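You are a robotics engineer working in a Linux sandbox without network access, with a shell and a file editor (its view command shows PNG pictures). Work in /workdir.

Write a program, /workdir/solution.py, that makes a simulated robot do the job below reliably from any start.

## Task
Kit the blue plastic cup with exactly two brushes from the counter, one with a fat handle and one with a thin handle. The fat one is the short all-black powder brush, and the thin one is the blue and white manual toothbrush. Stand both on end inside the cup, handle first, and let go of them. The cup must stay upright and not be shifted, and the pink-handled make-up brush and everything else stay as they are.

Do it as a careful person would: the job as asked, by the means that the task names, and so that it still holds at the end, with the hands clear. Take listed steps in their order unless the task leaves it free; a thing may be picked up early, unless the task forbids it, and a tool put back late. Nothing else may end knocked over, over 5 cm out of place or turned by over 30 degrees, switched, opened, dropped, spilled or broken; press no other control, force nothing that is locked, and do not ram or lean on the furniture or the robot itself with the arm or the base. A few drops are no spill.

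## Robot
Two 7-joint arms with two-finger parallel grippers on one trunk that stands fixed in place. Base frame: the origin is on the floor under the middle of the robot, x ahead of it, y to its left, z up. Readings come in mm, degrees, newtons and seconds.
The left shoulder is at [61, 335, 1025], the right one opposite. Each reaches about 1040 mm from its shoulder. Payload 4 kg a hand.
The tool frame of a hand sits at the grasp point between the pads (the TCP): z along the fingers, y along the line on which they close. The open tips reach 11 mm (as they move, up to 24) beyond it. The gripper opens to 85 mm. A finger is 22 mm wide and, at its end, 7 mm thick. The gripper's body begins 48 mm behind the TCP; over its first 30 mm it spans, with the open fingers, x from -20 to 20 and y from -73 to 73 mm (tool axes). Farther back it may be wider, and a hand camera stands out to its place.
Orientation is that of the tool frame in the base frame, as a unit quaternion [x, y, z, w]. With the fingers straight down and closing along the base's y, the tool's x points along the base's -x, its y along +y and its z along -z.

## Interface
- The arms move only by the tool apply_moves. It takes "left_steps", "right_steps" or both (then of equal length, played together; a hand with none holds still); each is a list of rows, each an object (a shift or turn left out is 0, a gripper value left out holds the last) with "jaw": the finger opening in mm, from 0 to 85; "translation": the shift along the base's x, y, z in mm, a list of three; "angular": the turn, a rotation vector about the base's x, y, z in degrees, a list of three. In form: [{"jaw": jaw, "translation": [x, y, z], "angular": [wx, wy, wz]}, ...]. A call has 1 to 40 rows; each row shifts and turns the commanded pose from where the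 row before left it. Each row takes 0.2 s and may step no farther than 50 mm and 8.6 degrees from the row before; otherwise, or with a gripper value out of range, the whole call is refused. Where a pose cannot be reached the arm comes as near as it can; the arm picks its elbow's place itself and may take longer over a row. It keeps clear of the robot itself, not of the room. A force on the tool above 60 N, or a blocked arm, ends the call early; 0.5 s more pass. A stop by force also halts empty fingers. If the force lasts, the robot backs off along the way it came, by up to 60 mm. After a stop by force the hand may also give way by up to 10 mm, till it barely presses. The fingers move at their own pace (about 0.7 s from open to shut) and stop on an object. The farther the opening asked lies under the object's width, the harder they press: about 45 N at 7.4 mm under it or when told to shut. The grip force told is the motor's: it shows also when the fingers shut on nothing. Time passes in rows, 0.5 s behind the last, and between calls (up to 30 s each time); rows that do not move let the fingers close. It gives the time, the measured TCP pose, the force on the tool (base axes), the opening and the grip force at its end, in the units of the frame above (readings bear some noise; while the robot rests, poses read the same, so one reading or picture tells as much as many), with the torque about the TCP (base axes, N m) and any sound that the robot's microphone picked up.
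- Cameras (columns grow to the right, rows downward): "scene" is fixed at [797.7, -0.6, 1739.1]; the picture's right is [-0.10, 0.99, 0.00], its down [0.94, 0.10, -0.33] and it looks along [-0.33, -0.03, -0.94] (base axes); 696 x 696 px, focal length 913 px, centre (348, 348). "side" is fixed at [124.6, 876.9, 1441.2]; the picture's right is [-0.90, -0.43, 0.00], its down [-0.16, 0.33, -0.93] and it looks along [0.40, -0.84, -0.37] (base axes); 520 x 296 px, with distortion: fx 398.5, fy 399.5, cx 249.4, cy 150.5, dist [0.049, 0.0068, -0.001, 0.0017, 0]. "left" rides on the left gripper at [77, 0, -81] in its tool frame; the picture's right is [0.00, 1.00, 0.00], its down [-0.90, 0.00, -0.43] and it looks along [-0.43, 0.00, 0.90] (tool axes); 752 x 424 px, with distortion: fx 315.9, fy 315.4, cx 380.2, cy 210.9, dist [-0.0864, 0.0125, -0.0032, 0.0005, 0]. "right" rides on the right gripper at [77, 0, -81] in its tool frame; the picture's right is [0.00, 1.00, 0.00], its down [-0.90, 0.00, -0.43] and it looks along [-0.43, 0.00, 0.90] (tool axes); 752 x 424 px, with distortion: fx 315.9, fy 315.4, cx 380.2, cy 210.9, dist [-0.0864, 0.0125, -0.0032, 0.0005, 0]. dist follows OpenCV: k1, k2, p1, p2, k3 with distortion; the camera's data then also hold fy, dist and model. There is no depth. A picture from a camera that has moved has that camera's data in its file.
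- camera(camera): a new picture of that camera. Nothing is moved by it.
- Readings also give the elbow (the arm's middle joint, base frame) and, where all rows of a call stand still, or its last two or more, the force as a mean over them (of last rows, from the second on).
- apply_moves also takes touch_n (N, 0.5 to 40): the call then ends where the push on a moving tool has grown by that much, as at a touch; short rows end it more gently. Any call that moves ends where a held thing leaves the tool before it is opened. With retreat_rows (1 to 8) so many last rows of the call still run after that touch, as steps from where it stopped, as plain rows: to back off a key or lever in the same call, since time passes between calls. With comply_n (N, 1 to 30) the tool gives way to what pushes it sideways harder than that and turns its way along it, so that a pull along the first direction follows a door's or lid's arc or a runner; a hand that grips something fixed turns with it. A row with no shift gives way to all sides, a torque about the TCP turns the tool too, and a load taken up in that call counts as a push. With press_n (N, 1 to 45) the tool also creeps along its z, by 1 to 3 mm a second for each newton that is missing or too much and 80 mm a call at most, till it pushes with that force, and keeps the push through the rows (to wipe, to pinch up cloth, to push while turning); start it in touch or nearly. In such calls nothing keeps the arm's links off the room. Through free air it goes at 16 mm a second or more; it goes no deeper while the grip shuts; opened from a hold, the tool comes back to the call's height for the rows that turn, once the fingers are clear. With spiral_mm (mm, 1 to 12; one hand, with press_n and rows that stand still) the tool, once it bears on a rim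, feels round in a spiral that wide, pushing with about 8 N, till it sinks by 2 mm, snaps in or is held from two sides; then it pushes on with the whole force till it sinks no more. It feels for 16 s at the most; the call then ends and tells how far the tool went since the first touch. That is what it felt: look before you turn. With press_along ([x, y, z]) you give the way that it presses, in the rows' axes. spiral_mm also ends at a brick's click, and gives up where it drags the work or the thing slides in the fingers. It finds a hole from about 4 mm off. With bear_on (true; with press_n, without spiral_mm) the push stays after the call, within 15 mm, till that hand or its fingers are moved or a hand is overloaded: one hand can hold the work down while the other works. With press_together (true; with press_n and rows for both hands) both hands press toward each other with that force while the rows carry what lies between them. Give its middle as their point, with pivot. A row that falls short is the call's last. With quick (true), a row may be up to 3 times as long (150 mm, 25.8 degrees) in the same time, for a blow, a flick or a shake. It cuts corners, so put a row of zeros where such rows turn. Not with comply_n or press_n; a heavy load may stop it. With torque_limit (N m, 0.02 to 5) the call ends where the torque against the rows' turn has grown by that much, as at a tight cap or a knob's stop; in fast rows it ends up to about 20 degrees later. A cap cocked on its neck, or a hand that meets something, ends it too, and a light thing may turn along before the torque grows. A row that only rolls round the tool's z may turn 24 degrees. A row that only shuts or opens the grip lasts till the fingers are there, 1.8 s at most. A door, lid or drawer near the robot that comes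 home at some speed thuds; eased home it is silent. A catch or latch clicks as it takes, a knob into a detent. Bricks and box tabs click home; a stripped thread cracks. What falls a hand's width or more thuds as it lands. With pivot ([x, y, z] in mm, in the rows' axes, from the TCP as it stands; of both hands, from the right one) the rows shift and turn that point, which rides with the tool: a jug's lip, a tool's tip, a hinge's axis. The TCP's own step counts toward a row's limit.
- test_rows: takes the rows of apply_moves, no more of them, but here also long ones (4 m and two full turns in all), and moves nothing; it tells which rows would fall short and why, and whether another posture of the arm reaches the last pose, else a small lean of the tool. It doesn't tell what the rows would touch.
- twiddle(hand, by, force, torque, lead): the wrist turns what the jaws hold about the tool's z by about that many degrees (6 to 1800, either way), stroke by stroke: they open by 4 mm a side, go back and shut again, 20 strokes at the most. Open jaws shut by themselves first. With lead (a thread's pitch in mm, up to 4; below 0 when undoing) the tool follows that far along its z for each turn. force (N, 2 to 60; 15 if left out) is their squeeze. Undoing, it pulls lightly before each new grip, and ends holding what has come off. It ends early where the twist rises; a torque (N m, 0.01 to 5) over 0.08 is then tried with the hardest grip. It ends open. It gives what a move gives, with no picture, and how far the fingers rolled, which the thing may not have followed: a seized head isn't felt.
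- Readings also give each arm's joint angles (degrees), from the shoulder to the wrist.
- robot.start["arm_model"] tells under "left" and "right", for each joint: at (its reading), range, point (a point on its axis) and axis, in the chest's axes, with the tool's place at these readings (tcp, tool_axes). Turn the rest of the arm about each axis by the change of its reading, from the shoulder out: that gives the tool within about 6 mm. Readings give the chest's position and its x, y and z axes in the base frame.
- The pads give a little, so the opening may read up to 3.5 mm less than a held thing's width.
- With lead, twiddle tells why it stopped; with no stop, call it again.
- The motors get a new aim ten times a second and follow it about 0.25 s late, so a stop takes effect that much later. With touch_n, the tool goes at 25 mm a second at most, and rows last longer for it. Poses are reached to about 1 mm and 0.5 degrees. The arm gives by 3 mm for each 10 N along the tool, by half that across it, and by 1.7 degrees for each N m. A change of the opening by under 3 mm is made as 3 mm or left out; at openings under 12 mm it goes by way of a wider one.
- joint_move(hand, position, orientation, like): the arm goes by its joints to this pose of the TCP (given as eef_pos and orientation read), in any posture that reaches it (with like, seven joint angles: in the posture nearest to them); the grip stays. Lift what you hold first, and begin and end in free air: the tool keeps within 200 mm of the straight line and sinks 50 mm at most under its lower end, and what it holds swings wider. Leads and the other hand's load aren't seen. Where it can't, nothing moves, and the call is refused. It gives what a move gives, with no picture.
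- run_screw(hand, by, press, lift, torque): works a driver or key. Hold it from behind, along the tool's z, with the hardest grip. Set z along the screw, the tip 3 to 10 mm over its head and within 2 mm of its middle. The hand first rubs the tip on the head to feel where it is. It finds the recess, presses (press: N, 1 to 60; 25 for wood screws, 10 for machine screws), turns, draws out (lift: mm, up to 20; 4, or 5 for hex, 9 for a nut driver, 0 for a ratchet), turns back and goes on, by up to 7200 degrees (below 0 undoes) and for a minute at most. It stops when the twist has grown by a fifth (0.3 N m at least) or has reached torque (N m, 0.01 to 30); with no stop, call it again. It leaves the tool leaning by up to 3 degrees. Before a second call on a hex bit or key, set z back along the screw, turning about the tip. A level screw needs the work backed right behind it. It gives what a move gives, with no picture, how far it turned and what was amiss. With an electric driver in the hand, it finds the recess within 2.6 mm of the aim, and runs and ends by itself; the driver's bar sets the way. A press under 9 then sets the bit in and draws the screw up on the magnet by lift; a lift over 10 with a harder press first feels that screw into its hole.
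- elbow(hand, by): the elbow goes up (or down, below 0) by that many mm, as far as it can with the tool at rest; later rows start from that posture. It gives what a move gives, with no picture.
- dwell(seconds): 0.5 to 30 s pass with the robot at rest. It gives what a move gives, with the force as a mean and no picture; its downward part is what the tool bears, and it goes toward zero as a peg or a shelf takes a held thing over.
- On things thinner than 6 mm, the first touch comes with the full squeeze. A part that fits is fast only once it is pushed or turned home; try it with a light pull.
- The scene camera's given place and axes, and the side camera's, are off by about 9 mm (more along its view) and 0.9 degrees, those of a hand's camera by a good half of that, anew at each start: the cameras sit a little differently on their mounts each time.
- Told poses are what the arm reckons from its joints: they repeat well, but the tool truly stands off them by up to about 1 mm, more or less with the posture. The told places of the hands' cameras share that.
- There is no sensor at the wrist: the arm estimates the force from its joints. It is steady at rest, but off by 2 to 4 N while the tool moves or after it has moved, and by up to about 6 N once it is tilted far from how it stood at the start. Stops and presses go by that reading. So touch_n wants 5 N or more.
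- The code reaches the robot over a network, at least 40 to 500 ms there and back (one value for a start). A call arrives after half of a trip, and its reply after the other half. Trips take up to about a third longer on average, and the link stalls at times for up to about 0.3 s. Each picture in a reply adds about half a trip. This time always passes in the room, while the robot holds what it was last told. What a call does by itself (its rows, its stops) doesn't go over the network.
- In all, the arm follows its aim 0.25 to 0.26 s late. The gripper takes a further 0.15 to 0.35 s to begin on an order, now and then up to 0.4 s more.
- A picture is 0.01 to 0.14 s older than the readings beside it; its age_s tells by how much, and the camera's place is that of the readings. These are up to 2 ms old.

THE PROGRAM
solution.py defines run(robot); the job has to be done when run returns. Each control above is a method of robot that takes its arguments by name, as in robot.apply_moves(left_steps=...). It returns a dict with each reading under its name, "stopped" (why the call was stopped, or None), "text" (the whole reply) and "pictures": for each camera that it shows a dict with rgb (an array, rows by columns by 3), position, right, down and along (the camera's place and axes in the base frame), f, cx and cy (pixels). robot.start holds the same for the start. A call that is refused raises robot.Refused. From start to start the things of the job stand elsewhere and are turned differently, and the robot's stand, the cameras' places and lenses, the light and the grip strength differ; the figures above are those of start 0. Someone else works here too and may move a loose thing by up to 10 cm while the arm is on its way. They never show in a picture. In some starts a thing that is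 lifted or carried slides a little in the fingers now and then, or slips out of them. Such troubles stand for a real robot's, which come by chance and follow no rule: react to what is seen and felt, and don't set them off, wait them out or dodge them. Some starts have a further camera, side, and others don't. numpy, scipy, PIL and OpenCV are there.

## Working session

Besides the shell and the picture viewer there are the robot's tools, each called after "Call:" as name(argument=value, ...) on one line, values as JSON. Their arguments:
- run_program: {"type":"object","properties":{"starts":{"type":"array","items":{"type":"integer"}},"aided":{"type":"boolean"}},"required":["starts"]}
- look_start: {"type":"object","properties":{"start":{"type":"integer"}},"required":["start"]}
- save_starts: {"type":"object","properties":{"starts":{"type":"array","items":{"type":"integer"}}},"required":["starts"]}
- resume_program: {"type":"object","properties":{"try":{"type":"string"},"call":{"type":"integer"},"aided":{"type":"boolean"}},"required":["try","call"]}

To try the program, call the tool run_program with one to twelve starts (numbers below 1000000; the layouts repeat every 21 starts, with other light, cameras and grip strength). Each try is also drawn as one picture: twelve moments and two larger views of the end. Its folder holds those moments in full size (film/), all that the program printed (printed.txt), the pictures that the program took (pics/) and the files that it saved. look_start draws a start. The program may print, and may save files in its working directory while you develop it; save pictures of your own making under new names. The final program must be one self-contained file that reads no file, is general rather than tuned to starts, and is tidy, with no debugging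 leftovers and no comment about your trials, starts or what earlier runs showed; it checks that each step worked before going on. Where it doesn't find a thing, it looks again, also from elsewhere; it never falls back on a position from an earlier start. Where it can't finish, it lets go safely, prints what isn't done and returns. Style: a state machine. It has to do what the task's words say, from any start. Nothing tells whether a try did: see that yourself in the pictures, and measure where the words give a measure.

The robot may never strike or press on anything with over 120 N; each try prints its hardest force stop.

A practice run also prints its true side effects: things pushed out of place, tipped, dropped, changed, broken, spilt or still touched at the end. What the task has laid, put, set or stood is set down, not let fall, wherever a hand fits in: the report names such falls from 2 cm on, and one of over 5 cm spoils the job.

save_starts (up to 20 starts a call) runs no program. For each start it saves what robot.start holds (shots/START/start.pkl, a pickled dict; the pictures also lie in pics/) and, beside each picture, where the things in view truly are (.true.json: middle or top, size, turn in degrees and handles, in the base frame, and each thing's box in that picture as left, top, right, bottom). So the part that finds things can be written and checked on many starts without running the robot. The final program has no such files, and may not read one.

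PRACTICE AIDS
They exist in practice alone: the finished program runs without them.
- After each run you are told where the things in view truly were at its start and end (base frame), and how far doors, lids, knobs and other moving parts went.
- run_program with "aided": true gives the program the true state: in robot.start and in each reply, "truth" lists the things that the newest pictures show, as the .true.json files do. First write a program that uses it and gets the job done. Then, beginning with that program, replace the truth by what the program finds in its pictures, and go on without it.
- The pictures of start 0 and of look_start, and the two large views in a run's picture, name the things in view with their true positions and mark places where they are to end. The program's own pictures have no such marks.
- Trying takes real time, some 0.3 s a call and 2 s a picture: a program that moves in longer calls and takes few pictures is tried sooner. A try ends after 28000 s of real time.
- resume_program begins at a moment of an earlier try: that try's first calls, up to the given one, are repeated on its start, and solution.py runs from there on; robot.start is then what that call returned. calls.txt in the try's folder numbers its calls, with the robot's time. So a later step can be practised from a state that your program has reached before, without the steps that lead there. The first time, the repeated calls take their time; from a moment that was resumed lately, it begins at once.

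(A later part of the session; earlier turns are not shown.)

View /workdir/dev/last_031.png

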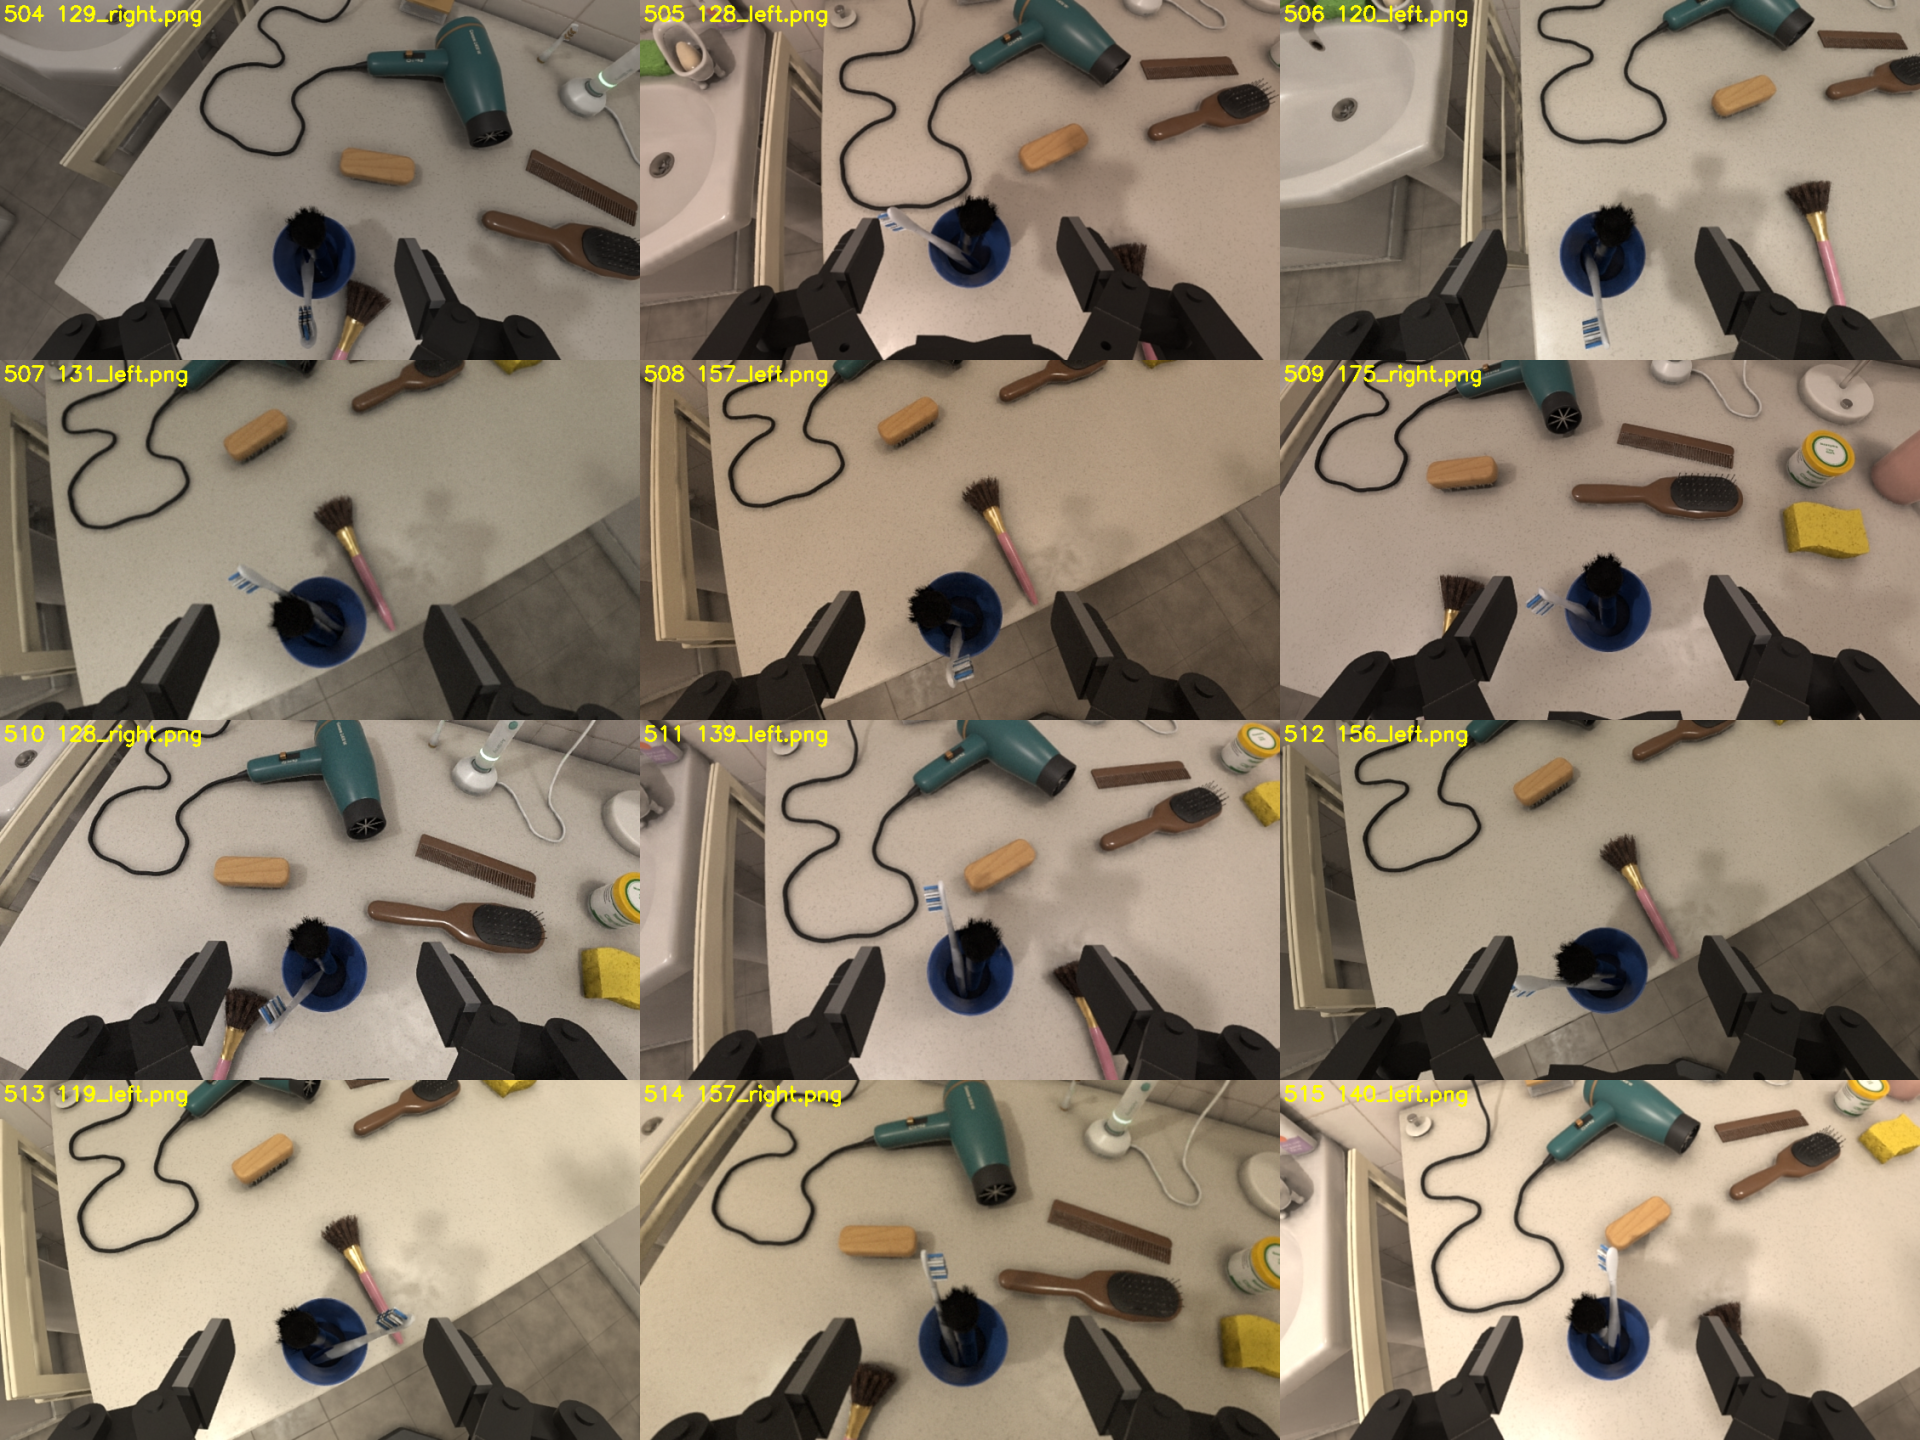

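View /workdir/dev/last_032.png

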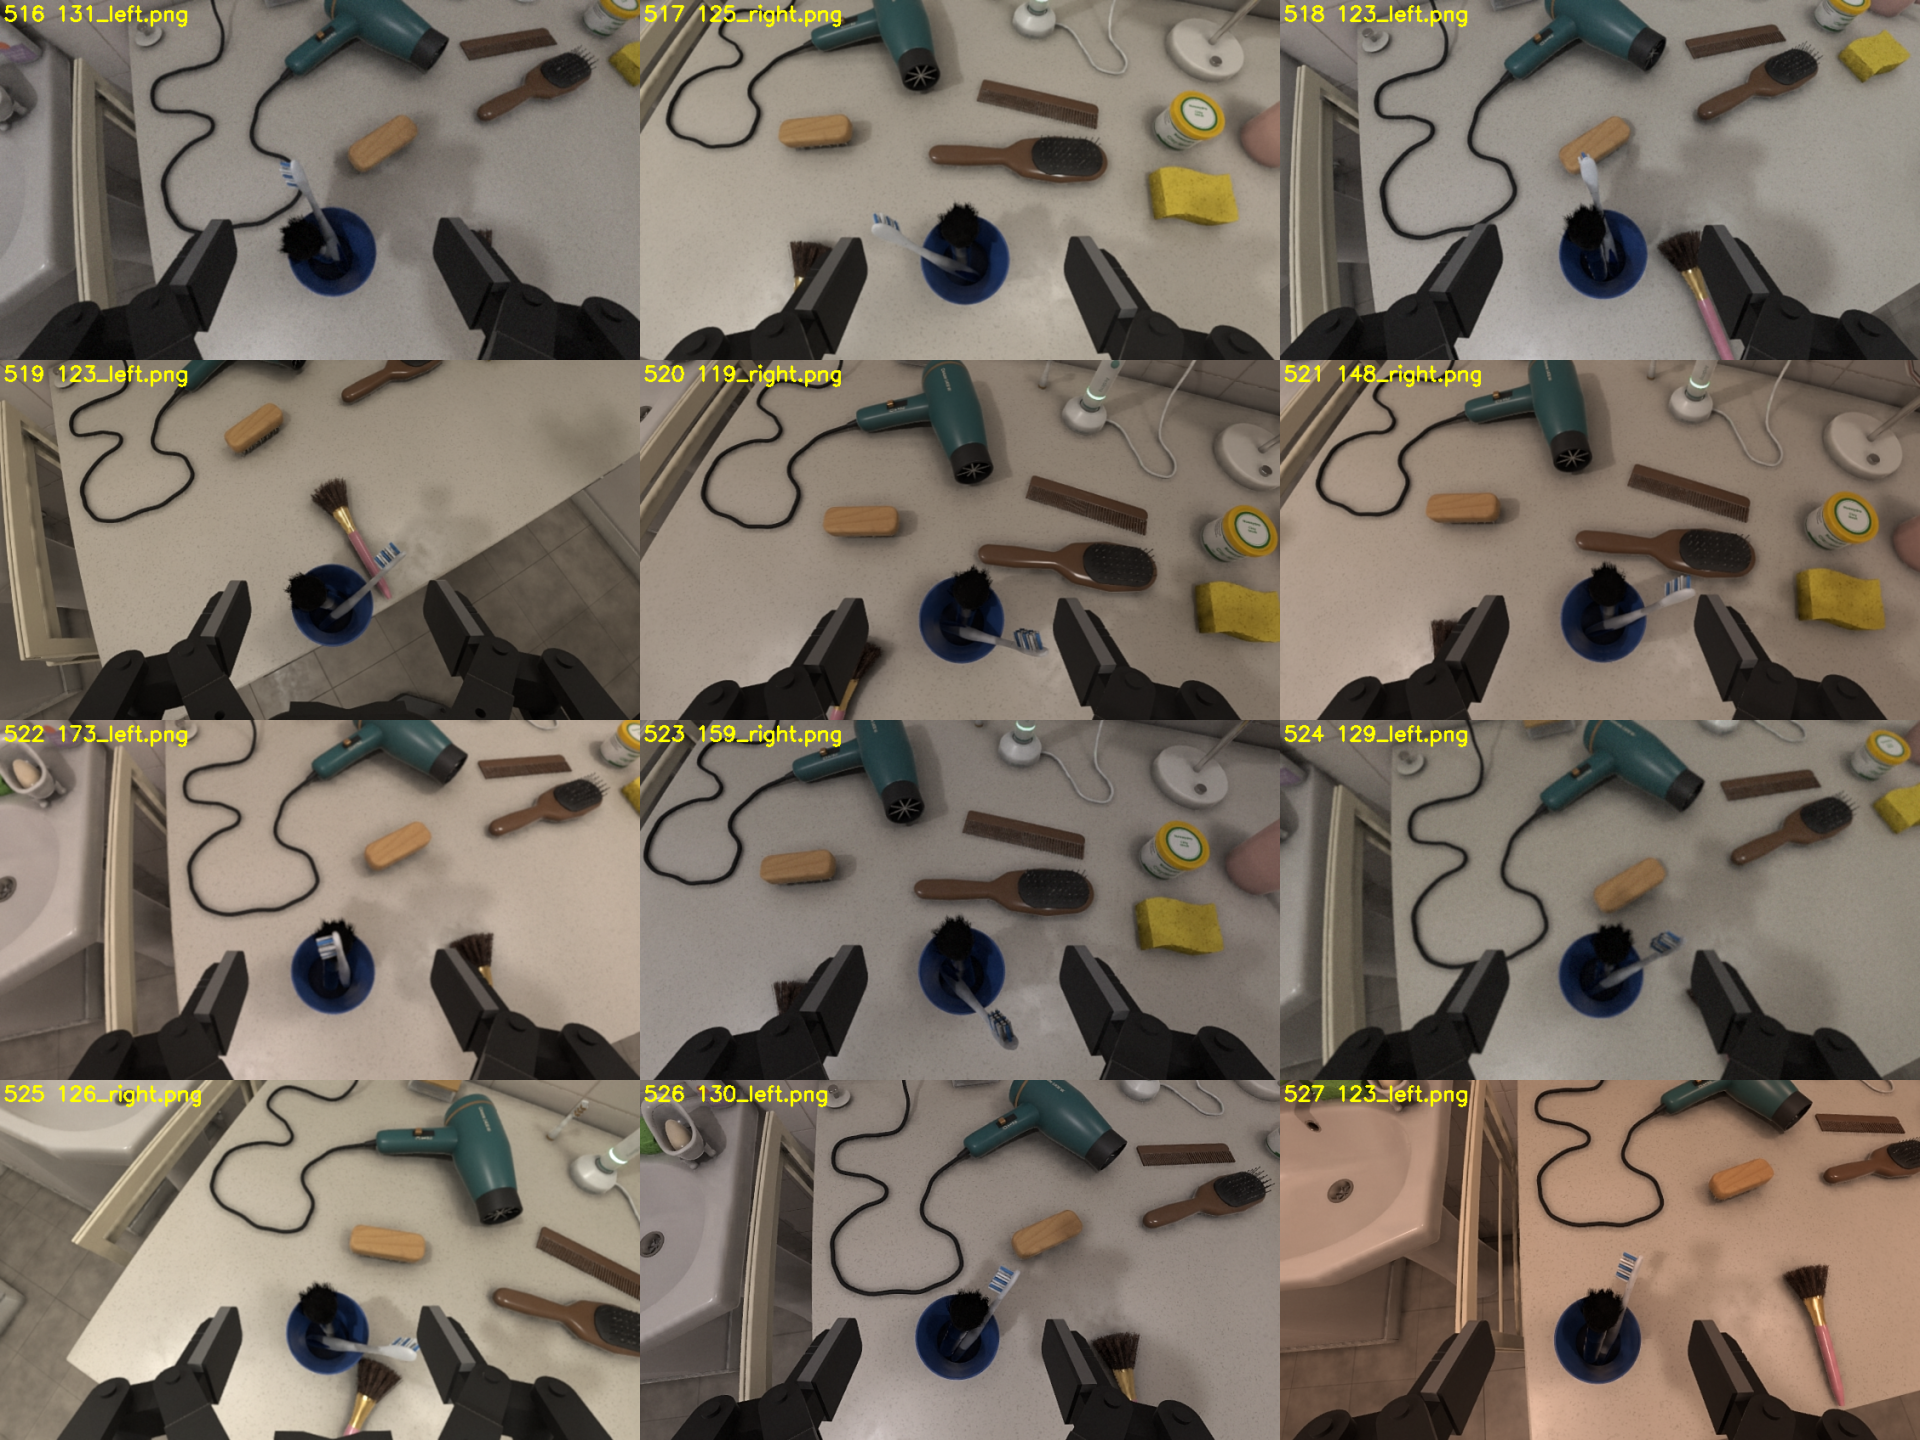

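```bash
cd /workdir && for d in runs/031_* runs/032_*; do echo "$d: $(cmp -s $d/solution.py solution.py && echo same || echo DIFF) | $(tr '\n' '|' < $d/printed.txt)"; done; grep -nE "open\(|truth|pickle|imread|imwrite|\.save\(" solution.py | head
```

```text
runs/031_start504: same | The powder brush stands in the cup.|The toothbrush stands in the cup.|
runs/031_start505: same | The powder brush stands in the cup.|The toothbrush stands in the cup.|
runs/031_start506: same | The powder brush stands in the cup.|The toothbrush stands in the cup.|
runs/031_start507: same | The powder brush stands in the cup.|The toothbrush stands in the cup.|
runs/031_start508: same | Setback in TAKE: stopped in row 5 (left hand): the held thing left the tool; the commanded pose is now the measured one|The powder brush stands in the cup.|The toothbrush stands in the cup.|
runs/031_start509: same | Setback in CARRY: stopped in row 7 (left hand): the held thing left the tool; the commanded pose is now the measured one|The powder brush stands in the cup.|The toothbrush stands in the cup.|
runs/031_start510: same | The powder brush stands in the cup.|The toothbrush stands in the cup.|
runs/031_start511: same | The powder brush stands in the cup.|The toothbrush stands in the cup.|
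runs/031_start512: same | The powder brush stands in the cup.|The toothbrush stands in the cup.|
runs/031_start513: same | The powder brush stands in the cup.|The toothbrush stands in the cup.|
runs/031_start514: same | Setback in CARRY: stopped in row 5 (left hand): the held thing left the tool; the commanded pose is now the measured one|The powder brush stands in the cup.|The toothbrush stands in the cup.|
runs/031_start515: same | The powder brush stands in the cup.|The toothbrush stands in the cup.|
runs/032_start516: same | The powder brush stands in the cup.|The toothbrush stands in the cup.|
runs/032_start517: same | The powder brush stands in the cup.|The toothbrush stands in the cup.|
runs/032_start518: same | The powder brush stands in the cup.|The toothbrush stands in the cup.|
runs/032_start519: same | The powder brush stands in the cup.|The toothbrush stands in the cup.|
runs/032_start520: same | The powder brush stands in the cup.|The toothbrush stands in the cup.|
runs/032_start521: same | The powder brush stands in the cup.|The toothbrush stands in the cup.|
runs/032_start522: same | The powder brush stands in the cup.|The toothbrush stands in the cup.|
runs/032_start523: same | The powder brush stands in the cup.|The toothbrush stands in the cup.|
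runs/032_start524: same | The powder brush stands in the cup.|The toothbrush stands in the cup.|
runs/032_start525: same | The powder brush stands in the cup.|The toothbrush stands in the cup.|
runs/032_start526: same | The powder brush stands in the cup.|The toothbrush stands in the cup.|
runs/032_start527: same | The powder brush stands in the cup.|The toothbrush stands in the cup.|
```

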